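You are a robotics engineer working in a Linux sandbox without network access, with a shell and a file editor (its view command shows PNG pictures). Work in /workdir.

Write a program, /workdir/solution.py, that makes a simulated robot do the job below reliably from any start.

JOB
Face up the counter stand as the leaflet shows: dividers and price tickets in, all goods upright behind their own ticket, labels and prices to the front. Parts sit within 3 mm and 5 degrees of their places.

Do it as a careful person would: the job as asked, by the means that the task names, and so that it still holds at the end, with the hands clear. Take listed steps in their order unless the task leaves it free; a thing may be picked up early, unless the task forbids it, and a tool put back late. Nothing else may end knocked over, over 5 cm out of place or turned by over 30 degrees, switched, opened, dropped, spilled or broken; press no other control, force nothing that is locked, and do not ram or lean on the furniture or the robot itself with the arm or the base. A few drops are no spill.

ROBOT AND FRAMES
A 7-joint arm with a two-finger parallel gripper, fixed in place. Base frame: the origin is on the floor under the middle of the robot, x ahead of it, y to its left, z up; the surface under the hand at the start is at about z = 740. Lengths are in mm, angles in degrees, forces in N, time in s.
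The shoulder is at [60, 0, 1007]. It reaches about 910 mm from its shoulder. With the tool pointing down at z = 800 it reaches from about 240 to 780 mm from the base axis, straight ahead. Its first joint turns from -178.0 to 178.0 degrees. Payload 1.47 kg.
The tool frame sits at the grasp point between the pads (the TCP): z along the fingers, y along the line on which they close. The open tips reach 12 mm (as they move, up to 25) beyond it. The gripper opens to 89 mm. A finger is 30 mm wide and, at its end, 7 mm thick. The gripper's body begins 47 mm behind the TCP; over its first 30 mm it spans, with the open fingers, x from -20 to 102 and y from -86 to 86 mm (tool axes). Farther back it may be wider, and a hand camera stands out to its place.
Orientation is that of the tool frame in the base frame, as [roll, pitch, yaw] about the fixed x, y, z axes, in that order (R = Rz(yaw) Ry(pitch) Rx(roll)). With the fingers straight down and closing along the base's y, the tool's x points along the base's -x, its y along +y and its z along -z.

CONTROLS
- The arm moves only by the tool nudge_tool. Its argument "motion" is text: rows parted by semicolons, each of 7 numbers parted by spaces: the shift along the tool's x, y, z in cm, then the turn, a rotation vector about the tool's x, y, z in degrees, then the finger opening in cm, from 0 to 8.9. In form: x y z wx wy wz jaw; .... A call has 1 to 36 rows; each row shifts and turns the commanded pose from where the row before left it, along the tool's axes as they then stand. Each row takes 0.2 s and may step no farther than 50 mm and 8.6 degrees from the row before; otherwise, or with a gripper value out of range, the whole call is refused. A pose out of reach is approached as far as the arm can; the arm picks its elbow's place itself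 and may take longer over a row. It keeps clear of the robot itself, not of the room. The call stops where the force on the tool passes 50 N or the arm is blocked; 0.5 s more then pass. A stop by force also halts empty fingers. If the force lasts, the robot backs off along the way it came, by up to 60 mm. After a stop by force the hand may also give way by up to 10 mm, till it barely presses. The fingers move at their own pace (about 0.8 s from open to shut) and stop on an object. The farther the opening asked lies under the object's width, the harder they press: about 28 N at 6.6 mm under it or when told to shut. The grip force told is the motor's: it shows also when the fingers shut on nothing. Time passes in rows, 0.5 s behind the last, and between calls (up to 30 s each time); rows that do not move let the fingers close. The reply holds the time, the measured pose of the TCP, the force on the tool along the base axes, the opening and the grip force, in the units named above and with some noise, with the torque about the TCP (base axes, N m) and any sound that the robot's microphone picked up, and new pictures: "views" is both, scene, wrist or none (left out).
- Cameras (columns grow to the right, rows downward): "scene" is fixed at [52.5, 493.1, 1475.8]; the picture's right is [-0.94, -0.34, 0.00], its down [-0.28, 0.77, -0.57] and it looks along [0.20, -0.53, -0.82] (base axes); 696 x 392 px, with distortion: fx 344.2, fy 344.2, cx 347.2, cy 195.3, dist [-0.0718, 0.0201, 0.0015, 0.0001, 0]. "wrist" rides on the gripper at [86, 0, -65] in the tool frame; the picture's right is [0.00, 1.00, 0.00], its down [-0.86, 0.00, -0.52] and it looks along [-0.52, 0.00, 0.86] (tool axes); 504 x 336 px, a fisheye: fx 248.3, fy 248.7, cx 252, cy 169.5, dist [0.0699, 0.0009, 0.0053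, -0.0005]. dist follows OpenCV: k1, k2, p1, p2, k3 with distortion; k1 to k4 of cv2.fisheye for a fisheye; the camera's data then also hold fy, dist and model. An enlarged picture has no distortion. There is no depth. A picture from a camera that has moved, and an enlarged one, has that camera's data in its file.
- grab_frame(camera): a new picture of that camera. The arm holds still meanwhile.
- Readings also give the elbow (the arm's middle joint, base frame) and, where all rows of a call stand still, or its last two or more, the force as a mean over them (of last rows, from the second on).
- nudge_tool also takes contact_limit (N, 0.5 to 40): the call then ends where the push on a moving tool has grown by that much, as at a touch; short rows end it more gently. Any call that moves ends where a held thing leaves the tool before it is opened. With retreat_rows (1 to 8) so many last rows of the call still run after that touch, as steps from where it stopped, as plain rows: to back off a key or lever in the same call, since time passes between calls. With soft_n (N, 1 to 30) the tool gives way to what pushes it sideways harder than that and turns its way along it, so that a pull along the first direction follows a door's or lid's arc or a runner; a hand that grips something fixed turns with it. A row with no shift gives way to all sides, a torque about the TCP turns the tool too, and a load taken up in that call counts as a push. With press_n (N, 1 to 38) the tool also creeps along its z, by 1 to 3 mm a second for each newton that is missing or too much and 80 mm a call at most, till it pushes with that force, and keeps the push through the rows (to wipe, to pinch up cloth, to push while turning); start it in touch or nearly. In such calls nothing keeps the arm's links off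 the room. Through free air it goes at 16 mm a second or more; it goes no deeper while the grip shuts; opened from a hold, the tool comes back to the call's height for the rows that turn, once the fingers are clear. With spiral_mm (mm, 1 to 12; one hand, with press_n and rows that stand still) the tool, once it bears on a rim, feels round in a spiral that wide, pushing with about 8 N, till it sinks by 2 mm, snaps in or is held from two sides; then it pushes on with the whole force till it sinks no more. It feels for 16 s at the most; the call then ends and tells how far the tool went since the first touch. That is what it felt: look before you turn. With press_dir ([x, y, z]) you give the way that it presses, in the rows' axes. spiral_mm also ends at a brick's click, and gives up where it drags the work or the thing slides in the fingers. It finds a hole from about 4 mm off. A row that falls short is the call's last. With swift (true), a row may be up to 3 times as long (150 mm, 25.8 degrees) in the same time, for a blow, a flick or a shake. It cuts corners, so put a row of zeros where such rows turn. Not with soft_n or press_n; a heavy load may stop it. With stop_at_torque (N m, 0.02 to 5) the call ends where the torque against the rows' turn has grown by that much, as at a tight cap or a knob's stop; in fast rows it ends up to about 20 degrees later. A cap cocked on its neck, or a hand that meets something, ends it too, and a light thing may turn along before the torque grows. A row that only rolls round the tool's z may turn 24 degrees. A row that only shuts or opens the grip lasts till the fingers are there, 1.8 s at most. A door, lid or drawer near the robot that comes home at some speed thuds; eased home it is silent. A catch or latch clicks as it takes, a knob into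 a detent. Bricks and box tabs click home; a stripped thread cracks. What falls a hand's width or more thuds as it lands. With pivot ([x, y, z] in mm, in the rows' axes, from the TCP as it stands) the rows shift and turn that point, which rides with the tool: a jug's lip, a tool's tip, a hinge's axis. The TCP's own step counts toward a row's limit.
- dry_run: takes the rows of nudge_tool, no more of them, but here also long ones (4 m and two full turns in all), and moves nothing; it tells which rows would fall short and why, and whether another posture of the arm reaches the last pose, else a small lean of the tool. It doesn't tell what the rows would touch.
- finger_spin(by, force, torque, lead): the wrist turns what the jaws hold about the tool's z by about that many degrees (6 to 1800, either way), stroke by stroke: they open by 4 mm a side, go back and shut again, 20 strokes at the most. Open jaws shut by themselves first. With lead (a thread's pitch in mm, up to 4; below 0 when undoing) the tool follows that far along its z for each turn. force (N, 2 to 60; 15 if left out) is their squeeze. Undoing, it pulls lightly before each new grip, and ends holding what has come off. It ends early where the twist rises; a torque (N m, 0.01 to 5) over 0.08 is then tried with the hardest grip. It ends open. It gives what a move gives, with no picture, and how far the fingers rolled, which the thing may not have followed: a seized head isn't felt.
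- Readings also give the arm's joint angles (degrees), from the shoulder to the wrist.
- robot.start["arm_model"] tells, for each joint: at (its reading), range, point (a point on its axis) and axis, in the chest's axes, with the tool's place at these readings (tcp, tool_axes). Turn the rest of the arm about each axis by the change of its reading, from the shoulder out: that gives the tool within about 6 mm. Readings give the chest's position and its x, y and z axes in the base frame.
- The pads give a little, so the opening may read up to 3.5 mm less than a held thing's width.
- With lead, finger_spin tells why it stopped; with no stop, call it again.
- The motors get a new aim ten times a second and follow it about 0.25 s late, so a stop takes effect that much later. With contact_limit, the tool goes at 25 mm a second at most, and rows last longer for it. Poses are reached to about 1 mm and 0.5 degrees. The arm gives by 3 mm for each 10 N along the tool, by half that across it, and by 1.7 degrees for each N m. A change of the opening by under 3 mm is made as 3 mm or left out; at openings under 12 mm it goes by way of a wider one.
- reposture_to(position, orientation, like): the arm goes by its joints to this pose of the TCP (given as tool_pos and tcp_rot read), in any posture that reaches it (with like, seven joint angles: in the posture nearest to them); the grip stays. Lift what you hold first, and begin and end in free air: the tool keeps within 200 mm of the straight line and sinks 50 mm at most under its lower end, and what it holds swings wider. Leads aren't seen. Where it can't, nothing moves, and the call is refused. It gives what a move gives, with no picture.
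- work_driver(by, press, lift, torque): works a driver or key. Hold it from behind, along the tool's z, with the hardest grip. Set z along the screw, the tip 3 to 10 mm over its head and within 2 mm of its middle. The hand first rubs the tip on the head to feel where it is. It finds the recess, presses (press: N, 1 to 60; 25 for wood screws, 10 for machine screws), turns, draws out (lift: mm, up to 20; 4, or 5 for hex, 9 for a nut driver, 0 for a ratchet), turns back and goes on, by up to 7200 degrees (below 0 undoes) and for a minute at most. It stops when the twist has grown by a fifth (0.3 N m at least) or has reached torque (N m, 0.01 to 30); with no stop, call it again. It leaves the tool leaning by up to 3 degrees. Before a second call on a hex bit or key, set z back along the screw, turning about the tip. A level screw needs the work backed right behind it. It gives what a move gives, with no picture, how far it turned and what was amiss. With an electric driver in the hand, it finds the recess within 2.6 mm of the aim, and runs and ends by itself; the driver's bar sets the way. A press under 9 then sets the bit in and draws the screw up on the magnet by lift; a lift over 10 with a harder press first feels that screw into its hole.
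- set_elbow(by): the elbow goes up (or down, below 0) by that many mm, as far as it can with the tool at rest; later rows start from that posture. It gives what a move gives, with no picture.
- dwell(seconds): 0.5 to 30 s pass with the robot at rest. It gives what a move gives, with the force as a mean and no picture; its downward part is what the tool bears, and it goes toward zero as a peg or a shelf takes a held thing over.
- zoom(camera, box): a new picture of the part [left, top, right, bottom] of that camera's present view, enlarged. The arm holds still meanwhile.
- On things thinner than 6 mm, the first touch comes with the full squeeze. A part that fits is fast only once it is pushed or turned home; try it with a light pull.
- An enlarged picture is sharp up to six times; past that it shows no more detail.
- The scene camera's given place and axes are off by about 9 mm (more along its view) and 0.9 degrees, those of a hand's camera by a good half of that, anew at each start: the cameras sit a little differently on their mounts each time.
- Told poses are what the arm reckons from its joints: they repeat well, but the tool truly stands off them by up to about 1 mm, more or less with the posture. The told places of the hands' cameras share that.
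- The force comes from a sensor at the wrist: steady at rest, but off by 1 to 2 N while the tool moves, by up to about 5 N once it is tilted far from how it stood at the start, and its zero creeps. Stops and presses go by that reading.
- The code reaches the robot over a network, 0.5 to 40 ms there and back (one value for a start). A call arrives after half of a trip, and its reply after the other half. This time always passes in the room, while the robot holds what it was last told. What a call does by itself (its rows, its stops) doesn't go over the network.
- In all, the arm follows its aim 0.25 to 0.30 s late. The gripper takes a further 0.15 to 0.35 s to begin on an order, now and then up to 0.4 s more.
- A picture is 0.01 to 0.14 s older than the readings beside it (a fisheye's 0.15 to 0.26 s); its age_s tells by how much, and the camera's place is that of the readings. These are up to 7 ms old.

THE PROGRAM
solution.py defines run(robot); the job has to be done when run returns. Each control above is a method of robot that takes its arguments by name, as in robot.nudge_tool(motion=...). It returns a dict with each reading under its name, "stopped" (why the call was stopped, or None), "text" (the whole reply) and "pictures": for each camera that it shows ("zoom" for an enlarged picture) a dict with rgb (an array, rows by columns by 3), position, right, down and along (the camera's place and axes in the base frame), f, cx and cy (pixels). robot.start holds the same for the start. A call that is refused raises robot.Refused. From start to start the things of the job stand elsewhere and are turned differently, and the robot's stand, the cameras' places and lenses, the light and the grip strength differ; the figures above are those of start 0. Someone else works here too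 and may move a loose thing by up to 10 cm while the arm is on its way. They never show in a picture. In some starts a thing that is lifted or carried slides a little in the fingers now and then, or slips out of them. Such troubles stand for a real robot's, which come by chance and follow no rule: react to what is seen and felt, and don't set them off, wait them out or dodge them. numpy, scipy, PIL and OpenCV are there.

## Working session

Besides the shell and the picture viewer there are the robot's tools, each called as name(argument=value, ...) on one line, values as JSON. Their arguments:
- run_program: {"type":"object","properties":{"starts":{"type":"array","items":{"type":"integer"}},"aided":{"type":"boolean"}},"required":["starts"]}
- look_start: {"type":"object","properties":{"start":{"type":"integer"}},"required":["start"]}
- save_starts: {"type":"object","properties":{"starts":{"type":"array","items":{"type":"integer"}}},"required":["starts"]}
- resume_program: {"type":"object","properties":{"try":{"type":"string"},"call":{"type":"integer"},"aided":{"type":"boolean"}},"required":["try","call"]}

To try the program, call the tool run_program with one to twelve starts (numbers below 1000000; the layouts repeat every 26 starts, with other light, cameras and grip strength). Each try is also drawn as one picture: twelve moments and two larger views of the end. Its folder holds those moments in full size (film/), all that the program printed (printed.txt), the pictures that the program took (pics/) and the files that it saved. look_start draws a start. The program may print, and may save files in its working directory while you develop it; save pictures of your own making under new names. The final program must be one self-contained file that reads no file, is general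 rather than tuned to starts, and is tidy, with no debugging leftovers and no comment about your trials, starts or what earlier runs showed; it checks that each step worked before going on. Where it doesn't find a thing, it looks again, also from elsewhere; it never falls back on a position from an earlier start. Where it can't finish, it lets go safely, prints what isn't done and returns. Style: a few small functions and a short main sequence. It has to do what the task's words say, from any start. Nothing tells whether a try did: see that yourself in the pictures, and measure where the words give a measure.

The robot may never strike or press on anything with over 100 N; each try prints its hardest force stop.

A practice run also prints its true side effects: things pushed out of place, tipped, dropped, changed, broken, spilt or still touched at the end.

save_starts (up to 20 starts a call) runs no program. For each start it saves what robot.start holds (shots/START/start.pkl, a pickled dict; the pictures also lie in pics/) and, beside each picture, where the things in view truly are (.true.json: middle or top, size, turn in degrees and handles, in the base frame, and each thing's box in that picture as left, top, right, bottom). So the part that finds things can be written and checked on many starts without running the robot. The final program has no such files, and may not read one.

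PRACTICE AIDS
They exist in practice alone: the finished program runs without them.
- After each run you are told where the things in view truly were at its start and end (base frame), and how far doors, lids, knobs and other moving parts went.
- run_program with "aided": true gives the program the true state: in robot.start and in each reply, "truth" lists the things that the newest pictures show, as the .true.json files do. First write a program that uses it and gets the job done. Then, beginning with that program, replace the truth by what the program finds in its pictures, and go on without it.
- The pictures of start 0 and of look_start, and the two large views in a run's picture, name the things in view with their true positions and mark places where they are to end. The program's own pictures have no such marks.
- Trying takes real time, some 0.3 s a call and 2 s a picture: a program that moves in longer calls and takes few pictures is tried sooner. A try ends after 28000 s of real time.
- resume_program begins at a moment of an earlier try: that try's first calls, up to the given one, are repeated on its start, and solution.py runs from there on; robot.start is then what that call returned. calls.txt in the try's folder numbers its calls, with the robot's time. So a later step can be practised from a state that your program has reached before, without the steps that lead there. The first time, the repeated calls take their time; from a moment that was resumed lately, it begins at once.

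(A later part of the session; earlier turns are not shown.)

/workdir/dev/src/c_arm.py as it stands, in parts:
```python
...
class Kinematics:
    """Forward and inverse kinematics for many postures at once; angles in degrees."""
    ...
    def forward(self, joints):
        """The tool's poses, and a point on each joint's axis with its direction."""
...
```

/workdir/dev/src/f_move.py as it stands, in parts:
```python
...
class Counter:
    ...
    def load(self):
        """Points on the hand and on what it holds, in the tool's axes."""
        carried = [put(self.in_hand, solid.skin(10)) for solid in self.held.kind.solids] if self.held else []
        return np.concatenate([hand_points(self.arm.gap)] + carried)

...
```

```bash
cd /workdir/dev; cat src/f_move.py src/g_survey.py
```

```text
# ---------------------------------------------------------------- moving among the things

CLUTTER = 150.0  # Things that are no part of the job are taken to be no higher than this above the counter.


def raised(pose, height):
    return frame(height * Z) @ pose


class Counter:
    """What is known of the things on the counter, and safe moves among them."""

    def __init__(self, robot):
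        self.arm = Arm(robot)
        self.things = []
        self.stand = Thing(STAND, frame(TABLE * Z))
        self.white = np.zeros(3)
        self.in_hand = None
        self.spots = []
        self.column = frame(self.arm.kinematics.shoulder * (1, 1, 0)), [lathe([(112, TABLE), (112, 1130)])]
        self.setbacks = 0
        self.chance = np.random.default_rng(0)

    @property
    def held(self):
        return next((thing for thing in self.things if thing.held), None)

    @property
    def ceiling(self):
        """The height above the counter over which the way is free, also when something has been moved."""
        return max([CLUTTER] + [thing.corners(0)[:, 2].max() - TABLE for thing in self.things if thing.place])

    def whims(self, count):
        """Random costs that grow with the setbacks, so that a new try differs from those that failed."""
        return 1.5 * np.clip(self.setbacks - 1, 0, 4) * self.chance.random(count)

    def of_kind(self, kind):
        return [thing for thing in self.things if thing.kind is kind]

    def set_stand(self, pose):
        """Take the stand, with all that is in it, to be at this pose."""
        for thing in self.things:
            if thing.place and not thing.held:
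                thing.pose = pose @ inverse(self.stand.pose) @ thing.pose
        self.stand.pose = pose

    def bodies(self, *apart_from):
        return [thing.body for thing in self.things if thing not in apart_from and not thing.held]

    def load(self):
        """Points on the hand and on what it holds, in the tool's axes."""
        carried = [put(self.in_hand, solid.skin(10)) for solid in self.held.kind.solids] if self.held else []
        return np.concatenate([hand_points(self.arm.gap)] + carried)

    def room(self, tools, points, floor, *apart_from):
        """For each pose of the tool, the least distance of its points from the things, the robot and a floor."""
        points, bodies = put_each(np.asarray(tools), points), self.bodies(*apart_from) + [self.column]
        return np.minimum(clearance(points, bodies), points[..., 2].min(1) - TABLE - floor)

    def hover(self, tool, least, floor=20):
        """The pose at least so far above this one at which the hand and its load are well clear."""
        poses = [raised(tool, height) for height in np.arange(least, 260, 10)]
        room = self.room(poses, self.load(), floor)
        return poses[np.minimum(room, 15).argmax()]

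    def stations(self, joints):
        """Postures above this one, and drawn in toward the robot, that have everything over the clutter."""
        kinematics = self.arm.kinematics
        pose = kinematics.forward(joints[None])[0][0]
        rise = max(0, TABLE + self.ceiling + 25 - put(pose, self.load())[:, 2].min())
        inward = -toward(heading(pose[:3, 3] - kinematics.shoulder))
        shifts = [(rise + up) * Z + back * inward for back in (0, 50, 110) for up in (0, 50, 100)]
        postures, usable = kinematics.solve([frame(shift) @ pose for shift in shifts], joints)
        return sorted(zip(np.linalg.norm(shifts, axis=1)[usable], map(tuple, postures[usable])))

    def leg_room(self, start, end, floor):
        path = np.linspace(start, end, 3 + int(np.abs(np.subtract(end, start)) @ (4, 4, 2, 3, 2, 2, 1) / 10))
        return self.room(self.arm.kinematics.forward(path)[0], self.load()[::2], floor).min()

    def route(self, goal):
        """Postures that lead up, over everything and down to a posture."""
        start = self.arm.joints
        ends = [[(length, via) for length, via in self.stations(end)
                 if self.leg_room(end, via, 0) > min(6, self.leg_room(end, end, 0) - 2)] for end in (start, goal)]
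        pairs = sorted(itertools.product(*ends), key=lambda pair: pair[0][0] + pair[1][0])
        for needed in (14, 5):
            for (_, first), (_, second) in pairs:
                if self.leg_room(first, second, self.ceiling - 14) > needed:
                    return np.array([first, second, goal])
        raise Trouble("no clear way")

    def travel(self, goal):
        """Take the tool to a pose in free air."""
        arm = self.arm
        distance, angle = apart(arm.pose, goal)
        joints, usable = arm.kinematics.solve(goal, arm.joints)
        if (distance < 120 and angle < 25 and usable[0] and strain(joints)[0] < strain(arm.joints[None])[0] + 1
                and self.leg_room(arm.joints, joints[0], 0) > min(6, self.leg_room(arm.joints, arm.joints, 0) - 2)):
            arm.glide(goal, stride=12 if self.held else 25)
            return arm.check()
        joints, usable = arm.kinematics.solve(goal)
        if not usable[0]:
            raise Trouble("a pose is out of reach")
        route = self.route(joints[0])
        if self.held:
            arm.glide(arm.kinematics.forward(route[:1])[0][0], stride=10)
            arm.check()
        for posture, following in itertools.pairwise(route[bool(self.held):]):
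            if min(np.abs(posture - arm.joints).max(), np.abs(posture - following).max()) > 0.5:
                arm.swing(posture)
        arm.swing(route[-1])
        arm.send([])

    def go_and_look(self, target, side, distance, lean=0, subject=None):
        """Take the camera to where it sees a point from about this side, and the subject hidden the least."""
        options = grid(range(-180, 180, 15), (-35, -20, -8, 5, 18, 30), (0, 50))
        poses = np.array([look_pose(target, side + way, tilt, distance + more) for way, tilt, more in options])
        joints, usable = self.arm.kinematics.solve(poses)
        cost = np.abs(options - (0, lean, 0)) @ (1 / 20, 1 / 15, 1 / 30) + strain(joints) + self.whims(len(poses))
        cost[~usable | (self.room(poses, self.load()[::3], CLUTTER - 10) < 25)] = np.inf
        if not np.isfinite(cost).any():
            raise Trouble("no place to look from")
        best = np.argsort(cost)[:min(25, np.isfinite(cost).sum())]
        if subject:
            points = put(subject.pose, subject.kind.faces[::17, :3])
            cost[best] += [6 * hidden(points, put(pose, CAMERA[:3, 3]), self.bodies(subject), 2).mean()
                           for pose in poses[best]]
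        self.travel(poses[best[cost[best].argmin()]])
# ---------------------------------------------------------------- the first look round

def white_of(views):
    """The colour that white has in these pictures."""
    pixels = np.concatenate([view.log.reshape(-1, 3) for view in views])
    least = pixels.min(1)
    return chroma(np.median(pixels[least >= np.percentile(least, 98)], 0))


def sweep(counter, bearings):
    """Pictures of the counter from high up, at these bearings from the robot."""
    views = []
    for bearing in bearings:
        spot = counter.arm.kinematics.shoulder * (1, 1, 0) + 340 * toward(bearing) + (TABLE + 330) * Z
        counter.travel(hand_pose(spot, bearing, -47))
        views.append(counter.arm.snap())
    return views


def look_round(counter, middle, radius, sides, distance=340):
    """Pictures of a patch of the counter from several sides; side 0 is the one away from the robot."""
    views = []
    for side in sides:
        counter.go_and_look(middle, heading(middle - counter.arm.kinematics.shoulder) + side, distance, 5)
        views.append(counter.arm.snap(middle + radius * toward(np.arange(0, 360, 30))))
    return views


def calibrate(counter):
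    """Learn how the camera sits on the hand by looking at the stand from all round. Returns the pictures."""
    arm, stand = counter.arm, counter.stand
    views, seen = [], []
    for side, lean in ((180, -20), (75, 0), (25, 12), (-25, -20), (-75, 0)):
        counter.go_and_look(stand.middle, heading(-stand.pose[:3, 1]) + side, 290, lean)
        views.append(arm.snap(stand.corners(5)))
        alone = Thing(STAND, stand.pose)
        if fit(alone, views[-1:], [], stand.pose, (24, 24, 10, 1, 1, 4)) < SEEN:
            raise Trouble("the stand is not where it was seen")
        seen.append(alone.pose)

    def poses_for(state):
        return [view.camera @ inverse(view.camera @ small(state[6:])) @ stand.pose @ small(state[:6]) for view in views]

    def misfit(state):
        steps = [step_between(a, b) * (1, 1, 0.5, 2, 2, 2) for a, b in zip(seen, poses_for(state))]
        return np.r_[np.ravel(steps), state * (0, 0, 0.5, 9, 9, 0, 0.05, 0.05, 0.05, 0.3, 0.3, 0.3)]

    rough = optimize.least_squares(misfit, np.zeros(12), loss="soft_l1").x
    fine, support = align(functools.partial(edges_in_sight, stand, []), views,
                          lambda state: poses_for(rough + state), (5, 5, 1, 0.1, 0.1, 1, 5, 5, 5, 1, 1, 1), 2)
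    if support < 0.75:
        raise Trouble("the pictures of the stand do not agree")
    stand.pose = stand.pose @ small((rough + fine)[:6])
    arm.mount = arm.mount @ small((rough + fine)[6:])
    return views


def find_stand(counter, views, check):
    """Set the stand where the pictures best show it and a check bears it out. Returns what the check returns."""
    last = counter.stand.pose
    for _, seen in best_first(pair for view in views for pair in find(STAND, [view], counter.white, [], 18))[:5]:
        counter.set_stand(flat(*seen.pose[:2, 3], last[2, 3], heading(seen.pose[:3, 0])))
        with contextlib.suppress(Trouble):
            return check(counter)
    counter.set_stand(last)
    raise Lost(counter.stand)


def add_things(counter, kinds, views):
    """Add as many things of these kinds as the job takes, as far as the pictures show them."""
    for kind in kinds:
        for _ in range(sum(place.kind is kind for place in PLACES)):
            counter.things += [thing for _, thing in find(kind, views, counter.white, counter.things)[:1]]


def survey(counter):
    """Find the stand, learn the camera's place, and find all that is to go in. Returns the things."""
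    wide = sweep(counter, (-15, 18, 51, 84))
    counter.white = white_of(wide)
    counter.things = [counter.stand]
    near = find_stand(counter, wide, calibrate)
    for view in wide + near:
        view.camera = view.told @ counter.arm.mount
    front = put(counter.stand.pose, (0, -70, 30))
    close = look_round(counter, front, 190, (-140, 140, 0))
    add_things(counter, GOODS[::-1] + [DIVIDER], wide + close)
    add_things(counter, TICKETS, near + close)
    return counter.things
```

```bash
cd /workdir/dev; cat src/h_hand.py src/i_job.py
```

```text
# ---------------------------------------------------------------- close looks

def measure(counter, thing, view, reach):
    """Measure a resting thing in a new picture, along with the last ones if it has not moved. Tells if it is there."""
    others = counter.bodies(thing) + ([counter.held.body] if counter.held else [])
    before = thing.pose
    if measure_resting(thing, [view], others, reach) < SEEN:
        thing.pose = before
        return False
    earlier = [old for old in thing.views if old is not view and apart(before, thing.pose)[0] < 4]
    thing.views = earlier[-1:] + [view]
    if len(thing.views) > 1:
        measure_resting(thing, thing.views, others, 3)
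    return True


def measure_stand(counter, view, reach=8):
    """Measure the stand in a picture."""
    seen = Thing(STAND, counter.stand.pose)
    others = counter.bodies(counter.stand) + ([counter.held.body] if counter.held else [])
    if fit(seen, [view], others, seen.pose, (reach, reach, 0.01, 0.01, 0.01, reach / 3)) < SEEN - 0.1:
        raise Lost(counter.stand)
    counter.set_stand(seen.pose)


def measure_held(counter, view, lifted):
    """Measure how the held thing sits in the fingers. Once it is lifted, it may have slid down."""
    thing, tool, others = counter.held, counter.arm.pose, counter.bodies()
    axes = flat(*put(tool, (tip_reach(view.gap) - 9) * Z), heading(tool[:3, 1]) - 90)
    thing.pose = tool @ counter.in_hand
    if lifted:
        slide(thing, view, others, axes)
    along, down = (0.5, 1) if lifted else (2, 0.3)
    fit(thing, [view], others, axes, (along, 1, down, 1, 0.5, 4 if isinstance(thing.kind, Good) else 0.5))
    counter.in_hand = inverse(tool) @ thing.pose


def sides_to_look_from(counter, thing):
    if thing.place:
        front = heading(-counter.stand.pose[:3, 1])
        return front + np.array((60, -60, 35, -35) if thing.kind is DIVIDER else (0, 25, -25, 0))
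    if isinstance(thing.kind, Plate):
        return heading(thing.pose[:3, 0]) + np.array((20, 170, -40, 140) if thing.kind.price else (50, -130, 130, -50))
    return heading(thing.middle - counter.arm.kinematics.shoulder) + np.array((0, 150, -100, 70))


def inspect(counter, thing):
    """Look closely at a thing till its place and the way that it faces are known."""
    thing.faced, thing.views, misses = False, [], 0
    for side in sides_to_look_from(counter, thing):
        counter.go_and_look(thing.middle, side, 230, 15, thing)
        if thing.place:
            measure_stand(counter, counter.arm.snap(counter.stand.corners(0)))
        view = counter.arm.snap(thing.corners(15))
        if measure(counter, thing, view, 8):
            read_print(thing, view, counter.bodies(thing))
            if len(thing.kind.turns) == 1 or thing.faced and measure(counter, thing, view, 2):
                return
        elif (misses := misses + 1) == 2:
            break
    raise Lost(thing)


# ---------------------------------------------------------------- choosing a grip

Move = collections.namedtuple("Move", "grip width place goal")
SLACK = 12  # The fingers open so much wider than what they take or leave.
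OVER_STAND = 120  # A thing is kept above this height till the stand has been seen below it.


def awkwardness(counter, thing, poses, grips, height=70):
    """The cost of coming down from a height on the thing, at each pose with its grip; infinite where it cannot be."""
    kinematics = counter.arm.kinematics
    tools, widths = poses @ np.array([grip.pose for grip in grips]), np.array([grip.width for grip in grips])
    costs = np.where(tools[:, 2, 2] < -0.55, 0.0, np.inf)
    if np.isfinite(costs).any():
        above, clear = kinematics.solve(raised(tools[costs == 0], height))
        joints, usable = kinematics.solve(tools[costs == 0], above)
        costs[costs == 0] = np.where(usable & clear, np.maximum(strain(joints), strain(above)), np.inf)
    known = spatial.ConvexHull(np.concatenate([other.corners(25)[:, :2] for other in counter.things]
                                              + [[kinematics.shoulder[:2]]])).equations
    for width in set(widths[np.isfinite(costs)]):
        some, points = np.isfinite(costs) & (widths == width), hand_points(round(width + SLACK))
        room = np.min([counter.room(raised(tools[some], up), points, 5, thing) for up in (0, 20, 45)], 0)
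        points = put_each(tools[some], points[::5])
        astray = np.minimum((points[..., :2] @ known[:, :2].T + known[:, 2]).max(2), TABLE + CLUTTER - points[..., 2])
        costs[some] += np.where(room > 1.5, np.maximum(8 - room, 0) / 1.5 + np.maximum(astray.max(1), 0) / 6, np.inf)
    return costs


def plan(counter, thing, place):
    """The easiest move of a thing to its place, or else to a free spot from which it can be moved there."""
    grips = thing.kind.grips
    taking = awkwardness(counter, thing, thing.pose, grips) + [grip.cost for grip in grips] + counter.whims(len(grips))
    leaving = awkwardness(counter, thing, counter.stand.pose @ place.pose, grips, OVER_STAND + 40 - place.pose[2, 3])
    best = np.argmin(taking + leaving)
    if np.isfinite(taking + leaving)[best] and (thing.upright or not counter.spots):
        return Move(grips[best].pose, grips[best].width, place, None)
    spots = counter.spots + [thing.pose[:3, 3]] * bool(thing.upright and not thing.place)
    free = [spot for spot in spots if clearance(np.array([[spot + 30 * Z]]), counter.bodies(thing))[0] > 35]
    options = [(k, flat(*spot, yaw)) for k in np.argsort(taking)[:6] if np.isfinite(taking[k])
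               for spot in free for yaw in range(0, 360, 20)] if isinstance(thing.kind, Good) else []
    if options:
        costs = awkwardness(counter, thing, np.array([goal for _, goal in options]), [grips[k] for k, _ in options])
        costs += [taking[k] for k, _ in options]
        for index in np.argsort(costs)[:min(12, np.isfinite(costs).sum())]:
            k, goal = options[index]
            if np.isfinite(awkwardness(counter, thing, goal, grips) + leaving).any():
                return Move(grips[k].pose, grips[k].width, None, goal)
    raise Trouble(f"no grip takes the {thing.kind.name} to its place")


# ---------------------------------------------------------------- taking and leaving

def lower(arm, tool, limit):
    """Go over a pose and down to it, the last bit slowly. Returns how far above it a touch stopped the tool."""
    height = arm.pose[2, 3] - tool[2, 3]
    if height < 8 or arm.glide(raised(tool, height), raised(tool, 6), stride=5, contact_limit=limit):
        arm.glide(tool, stride=1.5, contact_limit=limit)
    return arm.pose[2, 3] - tool[2, 3] if arm.reading["stopped"] else 0.0


def touch_down(arm, depth):
    """Unless something has been touched already, go on down slowly, so far at the most, till it is."""
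    if not arm.reading["stopped"]:
        arm.glide(raised(arm.pose, -depth), stride=1.5, contact_limit=5)


def rise(counter):
    """Go straight up till the hand and its load are clear."""
    clear = counter.hover(counter.arm.pose, 0)
    if apart(clear, counter.arm.pose)[0] > 1:
        counter.arm.glide(clear, stride=12)


def take(counter, thing, move):
    arm = counter.arm
    arm.set_jaw(move.width + SLACK)
    counter.travel(counter.hover(thing.pose @ move.grip, 35))
    if not measure(counter, thing, arm.snap(thing.corners(12)), 5):
        raise Trouble(f"the {thing.kind.name} is not seen under the hand")
    if lower(arm, thing.pose @ move.grip, 5) > 1:
        raise Trouble(f"the fingers met something at the {thing.kind.name}")
    arm.set_jaw(0)
    if isinstance(thing.kind, Good) and thing.upright and not thing.place:
        counter.spots.append(thing.pose[:3, 3])
    off_centre = step_between(arm.pose, thing.pose @ move.grip) * (1, 0, 1, 0, 1, 0)
    counter.in_hand = small(off_centre) @ inverse(move.grip)
    thing.held, thing.views, thing.taken_from = True, [], (thing.pose, thing.place)
    thing.place = None
    check_hold(counter, lifted=False)
    at_first = counter.in_hand
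    if arm.glide(raised(arm.pose, 25), stride=5):
        rise(counter)
    check_hold(counter)
    if apart(at_first, counter.in_hand)[0] > 10:
        put_back(counter)
        raise Trouble(f"the {thing.kind.name} slid too far in the fingers")


def feel_hold(counter):
    """Make sure that the fingers do not shut on nothing."""
    arm, thing = counter.arm, counter.held
    if arm.reading["stopped"]:
        arm.set_jaw(0)
    thing.pose = arm.pose @ counter.in_hand
    if arm.reading["finger_gap"] < 1.5:
        thing.held, thing.disturbed = False, True
        if apart(thing.pose, thing.taken_from[0])[0] > 80:
            raise Lost(thing)
        thing.pose, thing.place = thing.taken_from
        raise Trouble(f"the {thing.kind.name} slipped out")


def check_hold(counter, extra=(), lifted=True):
    """Measure the held thing in a picture that also shows some more points, and return the picture."""
    feel_hold(counter)
    view = counter.arm.snap(np.concatenate([counter.held.corners(10), *extra]))
    measure_held(counter, view, lifted)
    return view


def leave(counter, move):
    """Set the held thing down at the move's place or goal, looking before each leg of the way in."""
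    arm, thing = counter.arm, counter.held

    def goal():
        return counter.stand.pose @ move.place.pose if move.place else move.goal

    def tool(offset):
        return goal() @ offset @ inverse(counter.in_hand)

    counter.travel(counter.hover(tool(thing.kind.way_in[0][0]), 0, OVER_STAND if move.place else 20))
    for offset, short in thing.kind.way_in:
        view = check_hold(counter, [put(goal(), grid((-70, 70), (-70, 70), [0]))])
        if move.place:
            measure_stand(counter, view, 5)
        if lower(arm, tool(offset), 7) > short:
            raise Trouble(f"the {thing.kind.name} met something on its way in")
    if isinstance(thing.kind, Good):
        touch_down(arm, 15)
    let_go(counter, goal(), move.place)


def let_go(counter, pose, place):
    thing = counter.held
    counter.arm.set_jaw(counter.arm.gap + SLACK - 2)
    thing.pose, thing.held, thing.place = pose, False, place
    rise(counter)


def put_back(counter):
    """Set the held thing down where it was taken from."""
    check_hold(counter)
    pose, place = counter.held.taken_from
    pose = counter.stand.pose @ place.pose if place else pose
    tool = pose @ inverse(counter.in_hand)
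    if np.linalg.norm((tool - counter.arm.pose)[:2, 3]) > 15:
        counter.travel(counter.hover(tool, 30))
    lower(counter.arm, raised(tool, -2.5), 7)
    touch_down(counter.arm, 30)
    counter.held.disturbed = True
    let_go(counter, pose, place)
# ---------------------------------------------------------------- the job

def look_at_stand(counter):
    stand = counter.stand
    counter.go_and_look(stand.middle, heading(-stand.pose[:3, 1]), 300)
    measure_stand(counter, counter.arm.snap(stand.corners(20)), 15)


def search_stand(counter):
    """Find the stand again after it has been moved."""
    if counter.held and isinstance(counter.held.kind, Good) and not counter.held.taken_from[1]:
        put_back(counter)
    with contextlib.suppress(Lost):
        return look_at_stand(counter)
    with contextlib.suppress(Lost):
        return find_stand(counter, look_round(counter, counter.stand.middle, 230, (180, 130, -130)), look_at_stand)
    return find_stand(counter, sweep(counter, (-30, 0, 30, 60, 95)), look_at_stand)


def wider_looks(counter, near):
    """Sets of pictures: from round a point, then from round the stand, then of the whole counter."""
    yield look_round(counter, near * (1, 1, 0) + (TABLE + 30) * Z, 190, (0, 130, -130))
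    yield look_round(counter, put(counter.stand.pose, (0, -120, 30)), 230, (60, 180, -60))
    yield sweep(counter, (-30, 0, 30, 60, 95))


def search(counter, kind, near):
    """Find a thing that has been moved, dropped or overlooked. What seems to be one is checked from close by."""
    counter.arm.set_jaw(OPEN)
    wrong = []
    for views in wider_looks(counter, near):
        found = best_first(pair for some in [views] + [[view] for view in views]
                           for pair in find(kind, some, counter.white, counter.things))
        new = (thing for _, thing in found if all(np.linalg.norm(thing.middle - spot) > 15 for spot in wrong))
        for thing in itertools.islice(new, 4):
            wrong.append(thing.middle)
            thing.disturbed = True
            with contextlib.suppress(Trouble):
                inspect(counter, thing)
                counter.things.append(thing)
                return
    raise Missing(f"no {kind.name} was found")


def sits(counter, thing, place, leeway=1.0):
    """Whether a thing is in a place. It cannot sit too low, so that is put down to the measuring."""
    middle = frame(thing.kind.middle)
    x, y, z, *turned = step_between(counter.stand.pose @ place.pose @ middle, thing.pose @ middle)
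    return np.linalg.norm((x, y, max(z, 0))) < 2.1 * leeway and np.linalg.norm(turned) < 3.5 * leeway


def choose(counter, place):
    """The thing for a place: the one that is there, else the nearest, and an upright one before one that lies."""
    goal = put(counter.stand.pose, place.pose[:3, 3])
    if not any(thing.place in (None, place) for thing in counter.of_kind(place.kind)):
        search(counter, place.kind, goal)
    return min((thing for thing in counter.of_kind(place.kind) if thing.place in (None, place)),
               key=lambda thing: (thing.place is None, np.linalg.norm(thing.middle - goal) > 40,
                                  np.linalg.norm(thing.middle - goal) / 100 + 4 * (not thing.upright) + counter.whims(1)[0]))


def recover(counter, trouble):
    """Get the hand clear, and look for what has gone missing."""
    lost = getattr(trouble, "thing", None)
    counter.setbacks += trouble is not None
    if counter.held:
        feel_hold(counter)
    rise(counter)
    if lost is counter.stand:
        search_stand(counter)
    elif lost in counter.things:
        counter.things.remove(lost)
        search(counter, lost.kind, lost.middle)


def fill(counter, place):
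    """Bring a thing of the right kind to a place and see that it sits there. Tells whether it does."""
    trouble, move, misses, counter.setbacks = None, None, 0, 0
    for _ in range(14):
        try:
            recover(counter, trouble)
            trouble = None
            if counter.held and (move is None or misses > 3):
                put_back(counter)
            if not counter.held:
                thing = choose(counter, place)
                inspect(counter, thing)
                if sits(counter, thing, place):
                    thing.place = place
                    return True
                move, misses = plan(counter, thing, place), 0
                take(counter, thing, move)
            leave(counter, move)
        except Trouble as new:
            print(f"{place.name}: {new}")
            trouble, misses = new, misses + 1
            if isinstance(new, Missing):
                break
    return False


def look_over(counter):
    """Look at the whole stand from two sides. Returns the places in which a thing is seen to sit."""
    stand, views = counter.stand, []
    counter.arm.set_jaw(OPEN)
    for side in (20, -20):
        counter.go_and_look(stand.middle, heading(-stand.pose[:3, 1]) + side, 290)
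        views.append(counter.arm.snap(np.r_[stand.corners(0), raised(stand.pose, 200)[None, :3, 3]]))
        measure_stand(counter, views[-1])
    placed = [thing for thing in counter.things if thing.place]
    return [thing.place for thing in placed if measure_resting(thing, views, counter.bodies(thing), 3) > SEEN - 0.1
            and sits(counter, thing, thing.place, 1.25)]


def attempt(step, counter):
    """Run a step till it goes through, recovering from each trouble. Returns what it returns, or else None."""
    trouble, counter.setbacks = None, 0
    for _ in range(5):
        try:
            recover(counter, trouble)
            return step(counter)
        except Trouble as new:
            print(new)
            trouble = new


def run(robot):
    counter, undone = Counter(robot), PLACES
    for _ in range(3 if attempt(survey, counter) else 0):
        for place in undone:
            fill(counter, place)
        if counter.held:
            attempt(put_back, counter)
        seen = attempt(look_over, counter) or []
        undone = [place for place in PLACES if place not in seen]
        if not undone:
            break
    print("Not done: " + ", ".join(place.name for place in undone) if undone else "The stand is faced up.")
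```

```bash
cd /workdir/dev; cat mk.sh rec.py spy.py evf.py xr.py xu.py xa.py sim.py vw.py sm.py ed.py
```

```text
cd /workdir; cat dev/src/*.py dev/rec.py dev/spy.py dev/evf.py dev/xr.py dev/${1:-x9}.py > solution.py; python -m pyflakes solution.py 2>/dev/null | head; python -c "import ast;ast.parse(open('solution.py').read())"; date
import pickle, time, traceback
class Rec:
    """development wrapper: records pictures and truth"""
    def __init__(s,robot):
        s.r=robot; s.start=robot.start; s.Refused=robot.Refused; s.log=[]; s.last=robot.start; s.tag=''; s.n=0; s.truth={}; s.tr=[]; s.t0=time.time()
        s.note(robot.start)
    def note(s,r):
        if 'finger_gap' in r: s.last=r
        tr=r.get('truth')
        if tr is not None: tr=tr['things'] if isinstance(tr,dict) else tr; s.tr=tr
        for k,p in r.get('pictures',{}).items():
            p=dict(p); p.update(tag=s.tag,truth=tr,gap=s.last['finger_gap'],cam=k,call=s.n,clock=s.last['clock']); s.log.append(p)
    def __getattr__(s,name):
        f=getattr(s.r,name)
        def call(**kw):
            r=f(**kw); s.n+=1; s.note(r)
            if r.get('stopped') and 'changed by as much' not in r['stopped']: say('STOP',name,r['stopped'][:150])
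            for l in r['text'].split('\n'):
                if 'sound' in l.lower() or 'heard' in l.lower(): say('SOUND',l[:150])
            return r
        return call
    def save(s):
        import cv2
        for p in s.log:
            if 'rgb' in p: p['jpg']=cv2.imencode('.png',p.pop('rgb'))[1]
        pickle.dump(s.log,open('log.pkl','wb'))
# development only: logs what the program measures beside the truth
_LOG=open('log.txt','w'); _C=[None]; _R=[None]
np.set_printoptions(precision=1,suppress=True,linewidth=200)
def say(*a): print(f'{_R[0].last["clock"]:6.0f} #{_R[0].n:<4d} p{len(_R[0].log)-1:<4d}',*a,file=_LOG,flush=True)
def _centre(th):
    P=np.concatenate([s.hull.points for s in th.kind.solids]); return put(th.pose,(P.min(0)+P.max(0))/2)
def _vs(th):
    T=[t for t in getattr(_R[0],'tr',[]) if all(x in t['name'] for x in th.kind.name.split())]
    if not T: return ''
    t=min(T,key=lambda t:np.linalg.norm(_centre(th)-t['centre'])); yaw=t['yaw']-90*('ticket' in th.kind.name)
    d=(_centre(th)-t['centre'])@turn(Z,yaw)[:3,:3]
    return f"err {d} yaw {wrap(heading(th.pose[:3,0])-yaw):.1f} tilt {np.degrees(np.arccos(min(1,th.pose[2,2]))):.1f}/{t['tilt']}"
_sup=[]
def _wrap(name,after):
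    f=globals()[name]
    def g(*a,**k):
        if name not in ('fit',): _sup.clear()
        if name in ('measure','measure_stand','measure_held'): _snap(name,a,k)
        try: r=f(*a,**k)
        except Trouble as t:
            if name!='fit': say('!!',name,t,_s())
            raise
        after(r,*a); return r
    globals()[name]=g
_vi=View.__init__
def _init(s,*a): _vi(s,*a); s.n=len(_R[0].log)-1
View.__init__=_init
def _snap(name,a,k):
    c=a[0]; things=c.things+[x for x in a if isinstance(x,Thing) and x not in c.things]; args=[('thing',things.index(x)) if isinstance(x,Thing) else ('view',x.n) if isinstance(x,View) else x for x in a[1:]]
    _R[0].log[-1].setdefault('calls',[]).append(dict(name=name,args=args,kw=k,in_hand=c.in_hand,tool=c.arm.pose,joints=c.arm.joints,spots=list(c.spots),taken_from=c.held and (c.held.taken_from[0],None),
        things=[(t.kind.name,t.pose.copy(),t.faced,t.held,PLACES.index(t.place) if t.place else None,[v.n for v in t.views]) for t in things]))
def _note(th): _R[0].log[-1].setdefault('fits',[]).append((th.kind.name,th.pose.copy(),th.held,th.faced))
def _s(): return ' '.join(f'{x:.2f}' for x in _sup)
_wrap('fit',lambda r,*a:_sup.append(r))
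_wrap('measure',lambda r,c,th,*a:(say('  measure',th.kind.name,r,_s(),'faced'*th.faced,_vs(th)),_note(th)))
_wrap('measure_stand',lambda r,c,*a:(say('  stand',_s(),_vs(c.stand)),_note(c.stand)))
_mv=[None]
def _held(r,c,*a):
    th=c.held or _mv[1]; say('  held',_s(),'gap',_R[0].last['finger_gap'],'slid',step_between(np.eye(4),c.in_hand@_mv[0].grip),_vs(th)); _note(th)
_wrap('measure_held',_held)
def _plan(r,c,th,place): _mv[:]=[r,th]; say('PLAN',place.name,'direct' if r.place else 'stage','lean',round(np.degrees(np.arccos(min(1,-r.grip[2,2])))),'side',round(heading(r.grip[:3,0])),'tipz',round(put(r.grip,tip_reach(r.width)*Z)[2]))
_wrap('plan',_plan)
_wrap('lower',lambda r,arm,tool,*a:say('  lower',round(r,1),'off',(arm.pose[:3,3]-tool[:3,3])@tool[:3,:3],step_between(tool,arm.pose)[3:],'F',arm.force,(arm.reading['stopped'] or '')[:60]))
def _sits(r,c,th,place,*a):
    if th.place: say('SITS',place.name,r,step_between(c.stand.pose@place.pose,th.pose))
_wrap('sits',_sits)
def _fromtruth(counter,kinds,views):
    T=[]
    for p in _R[0].log:
        for t in p['truth'] or []:
            if not any(t['name']==u['name'] and np.linalg.norm(np.subtract(t['centre'],u['centre']))<10 for u in T): T.append(t)
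    for kind in kinds:
        for t in T:
            if all(x in t['name'] for x in kind.name.split()):
                P=np.concatenate([s.hull.points for s in kind.solids]); R=turn(Z,t['yaw']-90*('ticket' in kind.name)) if isinstance(kind,Plate) else np.eye(4)
                if t['tilt']>45: R=turn(Z,t['yaw'])@turn(X,90)
                counter.things.append(Thing(kind,frame(np.add(t['centre'],(2,-2,0)))@R@frame(-(P.min(0)+P.max(0))/2)))

for _n in ('take','leave','inspect'): _wrap(_n,lambda *a:None)
_wrap('search',lambda r,c,kind,*a:say('SEARCHED',kind.name,[(t.middle.round(),t.upright) for t in c.of_kind(kind)]))
for _n in ('put_back','search_stand','look_over'): _wrap(_n,lambda r,*a,n=_n:say(n.upper(),r and [p.name for p in PLACES if p not in r]))
def _surveyed(r,c):
    _R[0].log[0]['mount']=c.arm.mount; _R[0].log[0]['white']=c.white; _R[0].log[0]['start']={k:v for k,v in _R[0].start.items() if k!='pictures'}
    say('SURVEY',len(r)); _R[0].log[0]['survey']=[(t.kind.name,t.pose.copy()) for t in r]
_wrap('survey',_surveyed)
def _eval(T):
    S=next(t for t in T if 'stand' in t['name']); best=None
    for dy in np.arange(-.5,.51,.1):
        P=flat(*S['centre'][:2],740,S['yaw']+dy); rows=[]
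        for pl in PLACES:
            C=np.concatenate([s.hull.points for s in pl.kind.solids]); g=put(P@pl.pose,(C.min(0)+C.max(0))/2)
            ts=[t for t in T if all(x in t['name'] for x in pl.kind.name.split())]
            if not ts: rows.append((999,0,pl.name)); continue
            t=min(ts,key=lambda t:np.linalg.norm(g-t['centre'])); rows.append((np.linalg.norm(g-t['centre']),max(abs(wrap(t['yaw']-S['yaw']-dy)),t.get('tilt',0)),pl.name))
        c=sum(min(r[0],4)**2 for r in rows)
        if best is None or c<best[0]: best=c,rows
    rows=best[1]
    return f"EVAL worst {max(r[0] for r in rows):.1f} mm {max(r[1] for r in rows):.1f} deg; "+', '.join(f'{n} {d:.1f}/{a:.0f}' for d,a,n in rows if d>2.2 or a>3.5)
# restores the state of a logged moment (development only)
KN={k.name:k for k in [STAND,DIVIDER]+TICKETS+GOODS}
def restore(robot,path,i,start):
    L=pickle.load(open(path,'rb')); s=L[i]['calls'][-1]
    if 'pictures' not in robot.start or 'wrist' not in robot.start['pictures']: robot.start['pictures']=robot.r.grab_frame(camera='wrist')['pictures']
    c=Counter(robot); c.arm.mount=L[0]['mount']; c.in_hand=s['in_hand']
    c.arm.kinematics=Kinematics(L[0].get('start') or pickle.load(open(f'/workdir/shots/{start}/start.pkl','rb'))); c.white=L[0].get('white',c.white)
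    c.spots=list(s.get('spots',[])); robot.log[0].update({k:L[0][k] for k in ('mount','white','start') if k in L[0]})
    for name,pose,faced,held,pl,_ in s['things']:
        t=Thing(KN[name],pose); t.faced,t.held,t.place=faced,held,PLACES[pl] if pl is not None else None; c.things.append(t)
    c.stand=c.things[0]
    if c.held: c.arm.jaw=0; c.held.taken_from=s.get('taken_from')
    return c
_run=run
def run(robot):
    robot=Rec(robot); _R[0]=robot
    try:
        _run(robot)
        if robot.tr: print(_eval(robot.tr)); say(_eval(robot.tr))
    except Exception: print(traceback.format_exc()[-700:])
    robot.save()
def run(robot):
    robot=Rec(robot); _R[0]=robot
    c=restore(robot,'/workdir/runs/032_start60/log.pkl',54,60); arm=c.arm
    f=robot.r.reposture_to
    def g(**k):
        try: r=f(**k); print('ok',np.array(k['like']),np.array(r['joint angles']),np.array(k['position'])); return r
        except robot.Refused as e: print('NO',np.array(k['like']),np.array(k['position'])); raise
    robot.r.reposture_to=g
    print(arm.joints,arm.kinematics.limits.T)
    try: inspect(c,c.of_kind(TICKETS[2])[0])
    except Trouble as t: print(t)
# offline run of the motion planning with perfect sight
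from t_find import *
from lay import layout
G=fill.__globals__
class Fake:
    class Refused(Exception): pass
    def __init__(s,n):
        s.start=pickle.load(open(f'/workdir/shots/{n}/start.pkl','rb')); s.k=Kinematics(s.start); s.j=np.array(s.start['joint angles']); s.gap=89.; s.notes=[]; s.c=None; s.n=0; s.near=999; s.width=0; s.time=0
    def read(s):
        P=s.k.forward(s.j[None])[0][0]; s.n+=1
        s.near=min(s.near,np.hypot(*(put(P,CAMERA[:3,3])-s.k.shoulder)[:2]) if put(P,CAMERA[:3,3])[2]<1150 else 999)
        return {'tool_pos':P[:3,3],'tcp_rot':Rotation.from_matrix(P[:3,:3]).as_euler('xyz',degrees=True),'finger_gap':s.gap,'joint angles':s.j.copy(),'wrist_force':np.zeros(3),'stopped':None}
    def nudge_tool(s,motion,**k):
        P=s.k.forward(s.j[None])[0][0]; rows=[np.array(r.split(),float) for r in motion.split(';')]; path=[]
        for r in rows: P=P@small(np.r_[r[:3]*10,r[3:6]]); path.append(P)
        s.time+=0.2*len(rows)+.5
        s.gap=max(rows[-1][6]*10,s.width)
        if apart(P,path[0])[0]>0.01 or np.abs(rows[0][:6]).max()>0:
            for Q in path[7::8]+[P]:
                j,ok=s.k.solve(Q,s.j); s.j=j[0]
                if apart(s.k.forward(j)[0][0],Q)[0]>1.5: s.notes.append('SHORT'); break
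        return s.read()
    def reposture_to(s,like,**k): s.j=np.array(like); s.time+=2.2; return s.read()
Arm.snap=lambda s,p=None:None
G['measure']=lambda *a:True; G['measure_stand']=lambda *a:None; G['measure_resting']=lambda *a:1
def read_print(th,*a): th.faced=True
def measure_held(c,*a): c.held.pose=c.arm.pose@c.in_hand
def touch_down(*a): pass
_take=take
def take(c,th,m): c.arm.robot.width=m.width; _take(c,th,m)
_plan=plan
def plan(c,th,place):
    m=_plan(c,th,place); Gs=[Grip(m.grip,m.width,0)]; g=c.stand.pose@place.pose if m.place else m.goal
    c.arm.robot.notes.append(f'{"" if m.place else "S"}{np.degrees(np.arccos(-m.grip[2,2])):.0f}:{awkwardness(c,th,th.pose,Gs)[0]:.0f}+{awkwardness(c,th,g,Gs)[0]:.0f}'); return m
G.update(read_print=read_print,measure_held=measure_held,touch_down=touch_down,take=take,plan=plan)
def setup(n,rng,move=0):
    T=layout(n); r=Fake(n); c=Counter(r)
    c.stand.pose=true_thing(STAND,match(STAND,T)[0]).pose; c.things=[c.stand]
    for k,_ in KINDS[1:]:
        for t in match(k,T):
            th=true_thing(k,t)
            if not th.upright: th.pose=th.pose@turn(Z,180*(th.pose[2,1]<0))
            c.things.append(th)
    return r,c
if __name__=='__main__':
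  import builtins
  for n in eval(sys.argv[1]):
    r,c=setup(n,np.random.default_rng(n)); t0=time.time(); G['print']=lambda *a:r.notes.append('<'+a[0][:60]+'>')
    c.arm.swing(r.k.solve(hand_pose((400,100,1070),20,-47))[0][0])
    for place in PLACES:
        if not fill(c,place): r.notes.append('FAIL')
    try: look_at_stand(c)
    except Trouble as t: r.notes.append(str(t))
    N=[k if (m:=len(list(g)))==1 else f'{k}x{m}' for k,g in itertools.groupby(r.notes)]
    builtins.print(n,' '.join(N),f'| near {r.near:.0f} calls {r.n} sim {r.time:.0f} cpu {time.time()-t0:.0f}s',flush=True)
# python vw.py run start p1 p2 ... : pictures with the fitted edges
from dl import *
KN={k.name:k for k in [STAND,DIVIDER]+TICKETS+GOODS}
def things_of(p):
    out={}
    for name,pose,held,faced in p.get('fits',[]):
        th=Thing(KN[name],pose); th.held,th.faced=held,faced; out[name]=th
    return list(out.values())
def overlay(L,i,k=1.25):
    p=L[i]; v=View(p,L[0].get('mount',np.eye(4)),round(p['gap'])); T=things_of(p); im=draw(v,np.zeros((0,3)),k=k)
    for th in T:
        E=edges_in_sight(th,[o.body for o in T if o is not th],v,th.pose)
        for u in v.pixels(put(th.pose,E[:,:3])): cv2.circle(im,tuple(int(round(((c+.5)*k-.5)*16)) for c in u),12,(0,0,255) if th.kind is STAND else (255,0,255),-1,cv2.LINE_AA,4)
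    return im
if __name__=='__main__':
    L=load(int(sys.argv[1]),sys.argv[2]); I=list(map(int,sys.argv[3:])); n=len(I)
    mont([overlay(L,i,1.25 if n<7 else 0.95) for i in I],min(n,3) if n<7 else 4,'/workdir/dev/a.png',1,I)
# summary of a run's logs
import sys,glob,re
for f in sorted(glob.glob(f'/workdir/runs/{int(sys.argv[1]):03d}_*/log.txt')):
    print('==',f.split('/')[-2]); L=open(f).read().split('\n'); end=next((i for i,l in enumerate(L) if 'LOOK_OVER' in l),None)
    for l in L:
        if re.search(r'!!|STOP|SOUND|SEARCH|PUT_BACK|LOOK_OVER|SITS.*False|held False|EVAL',l): print(re.sub(r'; the commanded.*|the held thing ','',re.sub(r' +',' ',l))[:140])
def sub(p,a,b):
    p='/workdir/dev/'+p; s=open(p).read(); assert a in s,(p,a); open(p,'w').write(s.replace(a,b))
def between(p,a,b,new):
    p='/workdir/dev/'+p; s=open(p).read(); i=s.index(a); j=s.index(b,i) if b else len(s); open(p,'w').write(s[:i]+new+s[j:])
```

```bash
cd /workdir; head -30 runs/036_start73/log.txt | cut -c1-250; head -20 runs/036_start73/printed.txt | cut -c1-400; cat runs/036_start73/calls.txt | head -10 | cut -c1-250; cat dev/dl.py dev/t_find.py | head -80
```

```text
     2 #2    p1    !! survey the robot refused reposture_to: it found no way there; nothing moved 
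     2 #2    p1    !! survey the robot refused reposture_to: it found no way there; nothing moved 
     2 #2    p1    !! survey the robot refused reposture_to: it found no way there; nothing moved 
     2 #2    p1    !! survey the robot refused reposture_to: it found no way there; nothing moved 
     2 #2    p1    !! survey the robot refused reposture_to: it found no way there; nothing moved 
     2 #2    p1    EVAL worst 315.0 mm 140.5 deg; divider 1 170.1/92, divider 2 191.1/92, divider 3 231.0/92, soy sauce ticket 221.6/2, vinegar ticket 163.1/2, sugar ticket 163.1/2, salt ticket 116.6/2, back sugar jar 222.0/140, back salt jar 293.2/8
the robot refused reposture_to: it found no way there; nothing moved
the robot refused reposture_to: it found no way there; nothing moved
the robot refused reposture_to: it found no way there; nothing moved
the robot refused reposture_to: it found no way there; nothing moved
the robot refused reposture_to: it found no way there; nothing moved
Not done: divider 1, divider 2, divider 3, soy sauce ticket, vinegar ticket, sugar ticket, salt ticket, back sugar jar, back salt jar, back vinegar bottle, back soy sauce bottle, front sugar jar, front salt jar, front vinegar bottle, front soy sauce bottle
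EVAL worst 315.0 mm 140.5 deg; divider 1 170.1/92, divider 2 191.1/92, divider 3 231.0/92, soy sauce ticket 221.6/2, vinegar ticket 163.1/2, sugar ticket 163.1/2, salt ticket 116.6/2, back sugar jar 222.0/140, back salt jar 293.2/8, back vinegar bottle 312.2/76, back soy sauce bottle 315.0/90, front sugar jar 191.2/140, front salt jar 273.1/8, front vinegar bottle 292.2/76, front soy sauce bottle 
1 1.3 s reposture_to
2 2.2 s reposture_to
import glob,pickle,sys,os,time,json
for _f in sorted(glob.glob('/workdir/dev/src/*.py')):
    exec(compile(open(_f).read(),_f,'exec'))
from mont import mont,load,bgr
np.set_printoptions(precision=2,suppress=True,linewidth=170)
def draw(v,P,col=(0,0,255),im=None,k=2):
    if im is None:
        im=np.clip(v.rgb[...,::-1]*235/np.percentile(v.rgb,99),0,255).astype(np.uint8)
        im=cv2.resize(im,None,fx=k,fy=k,interpolation=cv2.INTER_CUBIC)
    if len(P):
        uv=v.pixels(P) if P.shape[1]==3 else P
        for u in uv:
            if np.abs(u).max()<5000: cv2.circle(im,tuple(int(round(((c+.5)*k-.5)*16)) for c in u),18,col,-1,cv2.LINE_AA,4)
    return im
_vi=View.__init__
def _init(self,p,m,g): _vi(self,p,m,g); self.rgb=p['rgb'].astype(np.float32)
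View.__init__=_init
from dl import *
import m4
KINDS=[(STAND,1)]+[(k,2) for k in GOODS[::-1]]+[(DIVIDER,3)]+[(k,1) for k in TICKETS]
SETS=[(13,s) for s in (14,2,4,21,7,20)]+[(14,s) for s in (26,27,29,31,32,35,36,37)]
def truths(L):
    T=[]
    for p in L:
        for t in p['truth'] or []:
            if not any(t['name']==u['name'] and np.linalg.norm(np.subtract(t['centre'],u['centre']))<10 for u in T): T.append(t)
    return T
def match(kind,T):
    w=kind.name.split(); return [t for t in T if all(x in t['name'] for x in w)]
def centre(th):
    P=np.concatenate([s.hull.points for s in th.kind.solids]); return put(th.pose,(P.min(0)+P.max(0))/2)
def true_thing(kind,t):
    P=np.concatenate([s.hull.points for s in kind.solids]); c=(P.min(0)+P.max(0))/2
    R=turn(Z,t['yaw']-90*('ticket' in kind.name))
    if t['tilt']>45: R=turn(Z,t['yaw'])@turn(X,90)
    return Thing(kind,frame(t['centre'])@R@frame(-c))
def data(r,s):
    L=load(r,s); f=f'/tmp/mount_{r}_{s}.npy'
    if 'mount' in L[0]: M=L[0]['mount']
    elif os.path.exists(f): M=np.load(f)
    else: M=m4.calib(L)[0]; np.save(f,M)
    W=lambda *tags,M=M:[View(p,M,89) for p in L if p['tag'] in tags]
    return W,truths(L),white_of(W('survey'))
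def report(kind,n,V,T,white,known):
    t0=time.time()
    alike = [thing.body for thing in known if unit(chroma(thing.kind.colour)) @ unit(chroma(kind.colour)) > 0.93]
    maps=[(v,colour_map(v,kind,white,alike)) for v in V]
    G=list(itertools.islice(guesses(kind,kind.rests[:1] if 'jar' in kind.name else kind.rests,maps),5+3*n)); t1=time.time(); s=''; best={}
    for sc,g in G:
        th=Thing(kind,g); sup=measure_resting(th,V,[k.body for k in known],8,read=False); tt=match(kind,T)
        d=[np.linalg.norm(centre(th)-t['centre']) for t in tt]; j=int(np.argmin(d))
        s+=f' {sc*100:.0f}/{sup*100:.0f}'+('' if th.upright else 'L')+(f'[{j}:{d[j]:.0f}]' if d[j]<20 else '')
        if d[j]<20 and sc*sup**2>best.get(j,(0,))[0]: best[j]=(sc*sup**2,th)
    known+=[b[1] for b in best.values()]
    print(f'{kind.name[:12]:12s} {t1-t0:.0f}+{time.time()-t1:.0f}s',s)
if __name__=='__main__':
  for r,s in SETS:
    W,T,white=data(r,s); print(s,white,end=' ')
    report(STAND,1,W('survey',M=np.eye(4)),T,white,[])
```

```bash
cd /workdir/dev; export OMP_NUM_THREADS=1 OPENBLAS_NUM_THREADS=1; python - <<'E'
import pickle,glob,numpy as np
from t_find import *
for n in sorted(int(p.split('/')[-1]) for p in glob.glob('/workdir/shots/*')):
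    s=pickle.load(open(f'/workdir/shots/{n}/start.pkl','rb')); k=Kinematics(s)
    j=np.array(s['joint angles']); _,P,_=k.forward(j[None]); a,b=P[0,1,:2],P[0,3,:2]
    t=np.linspace(0,1,21)[:,None]; d=np.linalg.norm(a+t*(b-a)-(-100,180),axis=1).min()
    print(n,j.round(),np.round(s['elbow']),P[0,2].round(),P[0,3].round(),k.shoulder.round(),round(d))
E
```

```text
0 [  79.  -48.  -47.  120.  -34.   96. -141.] [  60. -198. 1229.] [  18. -214. 1202.] [  60. -199. 1229.] [  60.    0. 1007.] 241
1 [  61.   -1.    2.  110.   -0.   70. -117.] [  82.   43. 1301.] [  58.   -4. 1300.] [  82.   43. 1301.] [  60.    0. 1007.] 228
2 [  82.  -60.  -49.  126.  -41.   99. -136.] [  67. -239. 1184.] [  26. -251. 1154.] [  67. -239. 1184.] [  60.    0. 1007.] 241
3 [  65.  -15.    2.  113.    0.   82. -114.] [  47.  -23. 1303.] [  27.  -70. 1290.] [  47.  -23. 1303.] [  60.   -0. 1007.] 241
4 [-36. -26.   1. 119.   0.  87. 145.] [  -4.   47. 1294.] [ -43.   73. 1271.] [  -4.   47. 1294.] [  60.    0. 1007.] 164
5 [ 85.  -5.   1. 108.   0.  76. -94.] [  61.   28. 1303.] [  58.  -24. 1299.] [  61.   28. 1303.] [  60.    0. 1007.] 222
6 [  52.  -17.    0.  126.    0.   71. -128.] [  38.  -27. 1303.] [   7.  -66. 1288.] [  38.  -27. 1303.] [  60.    0. 1007.] 241
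7 [  58.  -29.  -27.  117.  -13.   89. -145.] [  28.  -98. 1286.] [ -14. -121. 1263.] [  28.  -98. 1286.] [  60.    0. 1007.] 241
8 [  85.  -27.  -50.  120.  -21.   78. -137.] [  92. -106. 1283.] [  49. -132. 1268.] [  91. -106. 1283.] [  60.    0. 1007.] 241
9 [  67.  -18.   -1.  128.   -0.   70. -113.] [  45.  -39. 1302.] [  25.  -85. 1285.] [  45.  -39. 1302.] [  60.   -0. 1007.] 241
10 [  41.   -8.  -11.  105.   -2.   83. -150.] [  73.   -2. 1304.] [  28.  -28. 1297.] [  73.   -2. 1305.] [  60.    0. 1007.] 241
11 [  74.  -44.  -38.  123.  -26.   94. -138.] [  43. -176. 1247.] [   4. -195. 1218.] [  43. -176. 1247.] [  60.    0. 1007.] 241
12 [  84.  -56.  -45.  117.  -37.  105. -137.] [  74. -223. 1203.] [  35. -240. 1172.] [  74. -223. 1203.] [  60.    0. 1007.] 241
13 [  99.  -50.  -57.  105.  -41.  103. -138.] [ 134. -197. 1217.] [  94. -222. 1195.] [ 134. -197. 1217.] [  60.    0. 1007.] 241
14 [  76.  -10.    1.  114.    0.   76. -103.] [  60.    1. 1305.] [  48.  -50. 1296.] [  60.    1. 1305.] [  60.   -0. 1007.] 240
15 [  58.  -18.    4.  129.    1.   69. -119.] [  36.  -33. 1302.] [  12.  -77. 1286.] [  36.  -33. 1302.] [  60.    0. 1007.] 241
16 [  74.    0.    2.  110.    0.   70. -104.] [  74.   53. 1300.] [  61.    2. 1300.] [  74.   53. 1300.] [  60.    0. 1007.] 215
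17 [  73.  -18.  -41.  121.  -13.   73. -143.] [  76.  -63. 1297.] [  32.  -89. 1285.] [  76.  -63. 1297.] [  60.   -0. 1007.] 241
18 [  77.  -54.  -39.  124.  -31.  100. -135.] [  44. -214. 1213.] [   7. -230. 1180.] [  44. -214. 1213.] [  60.   -0. 1007.] 241
19 [  36.    1.    2.  102.    0.   77. -141.] [ 106.   37. 1299.] [  65.    4. 1300.] [ 106.   37. 1299.] [  60.    0. 1007.] 241
20 [-52. -28.   0. 132.   0.  75. 128.] [   5.   70. 1291.] [ -24.  107. 1267.] [   5.   70. 1291.] [  60.    0. 1007.] 152
21 [  71.  -15.    0.  116.    0.   79. -108.] [  52.  -23. 1304.] [  36.  -71. 1290.] [  52.  -23. 1304.] [  60.    0. 1007.] 241
22 [  81.  -55.  -43.  126.  -35.   98. -133.] [  62. -221. 1207.] [  23. -237. 1176.] [  62. -221. 1207.] [  60.    0. 1007.] 241
23 [  79.  -52.  -45.  123.  -34.   97. -138.] [  57. -210. 1218.] [  16. -226. 1189.] [  57. -210. 1218.] [  60.    0. 1007.] 241
24 [  88.  -36.  -59.  114.  -31.   87. -144.] [  99. -154. 1258.] [  53. -174. 1242.] [  99. -154. 1259.] [  60.    0. 1007.] 241
25 [-33. -18.  16. 120.   5.  78. 161.] [  32.   35. 1301.] [ -16.   50. 1286.] [  32.   35. 1301.] [  60.   -0. 1007.] 196
27 [  74.  -24.    1.  130.    0.   74. -105.] [  40.  -68. 1296.] [  27. -114. 1275.] [  40.  -67. 1296.] [  60.    0. 1007.] 241
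30 [  64.  -51.  -46.  124.  -34.   96. -153.] [   3. -200. 1220.] [ -41. -204. 1191.] [   3. -200. 1219.] [  60.    0. 1007.] 241
31 [  45.   -4.    0.  102.    0.   82. -134.] [  82.   23. 1303.] [  45.  -15. 1299.] [  82.   23. 1303.] [  60.    0. 1007.] 240
52 [-37. -21.  11. 118.   4.  83. 152.] [  22.   41. 1299.] [ -22.   63. 1281.] [  22.   41. 1299.] [  60.   -0. 1007.] 185
53 [  40.  -12.    2.  109.    0.   83. -138.] [  52.   -5. 1305.] [  14.  -39. 1294.] [  52.   -5. 1305.] [  60.    0. 1007.] 239
60 [  67.  -35.  -32.  129.  -18.   82. -138.] [  34. -131. 1273.] [  -6. -153. 1248.] [  34. -131. 1273.] [  60.    0. 1007.] 241
61 [  55.   -8.    1.  111.    0.   77. -124.] [  66.   11. 1304.] [  37.  -32. 1297.] [  66.   11. 1304.] [  60.    0. 1007.] 237
62 [  69.  -11.    2.  110.    0.   81. -109.] [  57.   -5. 1305.] [  40.  -53. 1295.] [  57.   -5. 1305.] [  60.    0. 1007.] 241
73 [-106.  -71.   41.  117.   45.  118.  116.] [ 168.  243. 1141.] [ 138.  265. 1104.] [ 168.  243. 1141.] [  60.    0. 1007.] 219
```

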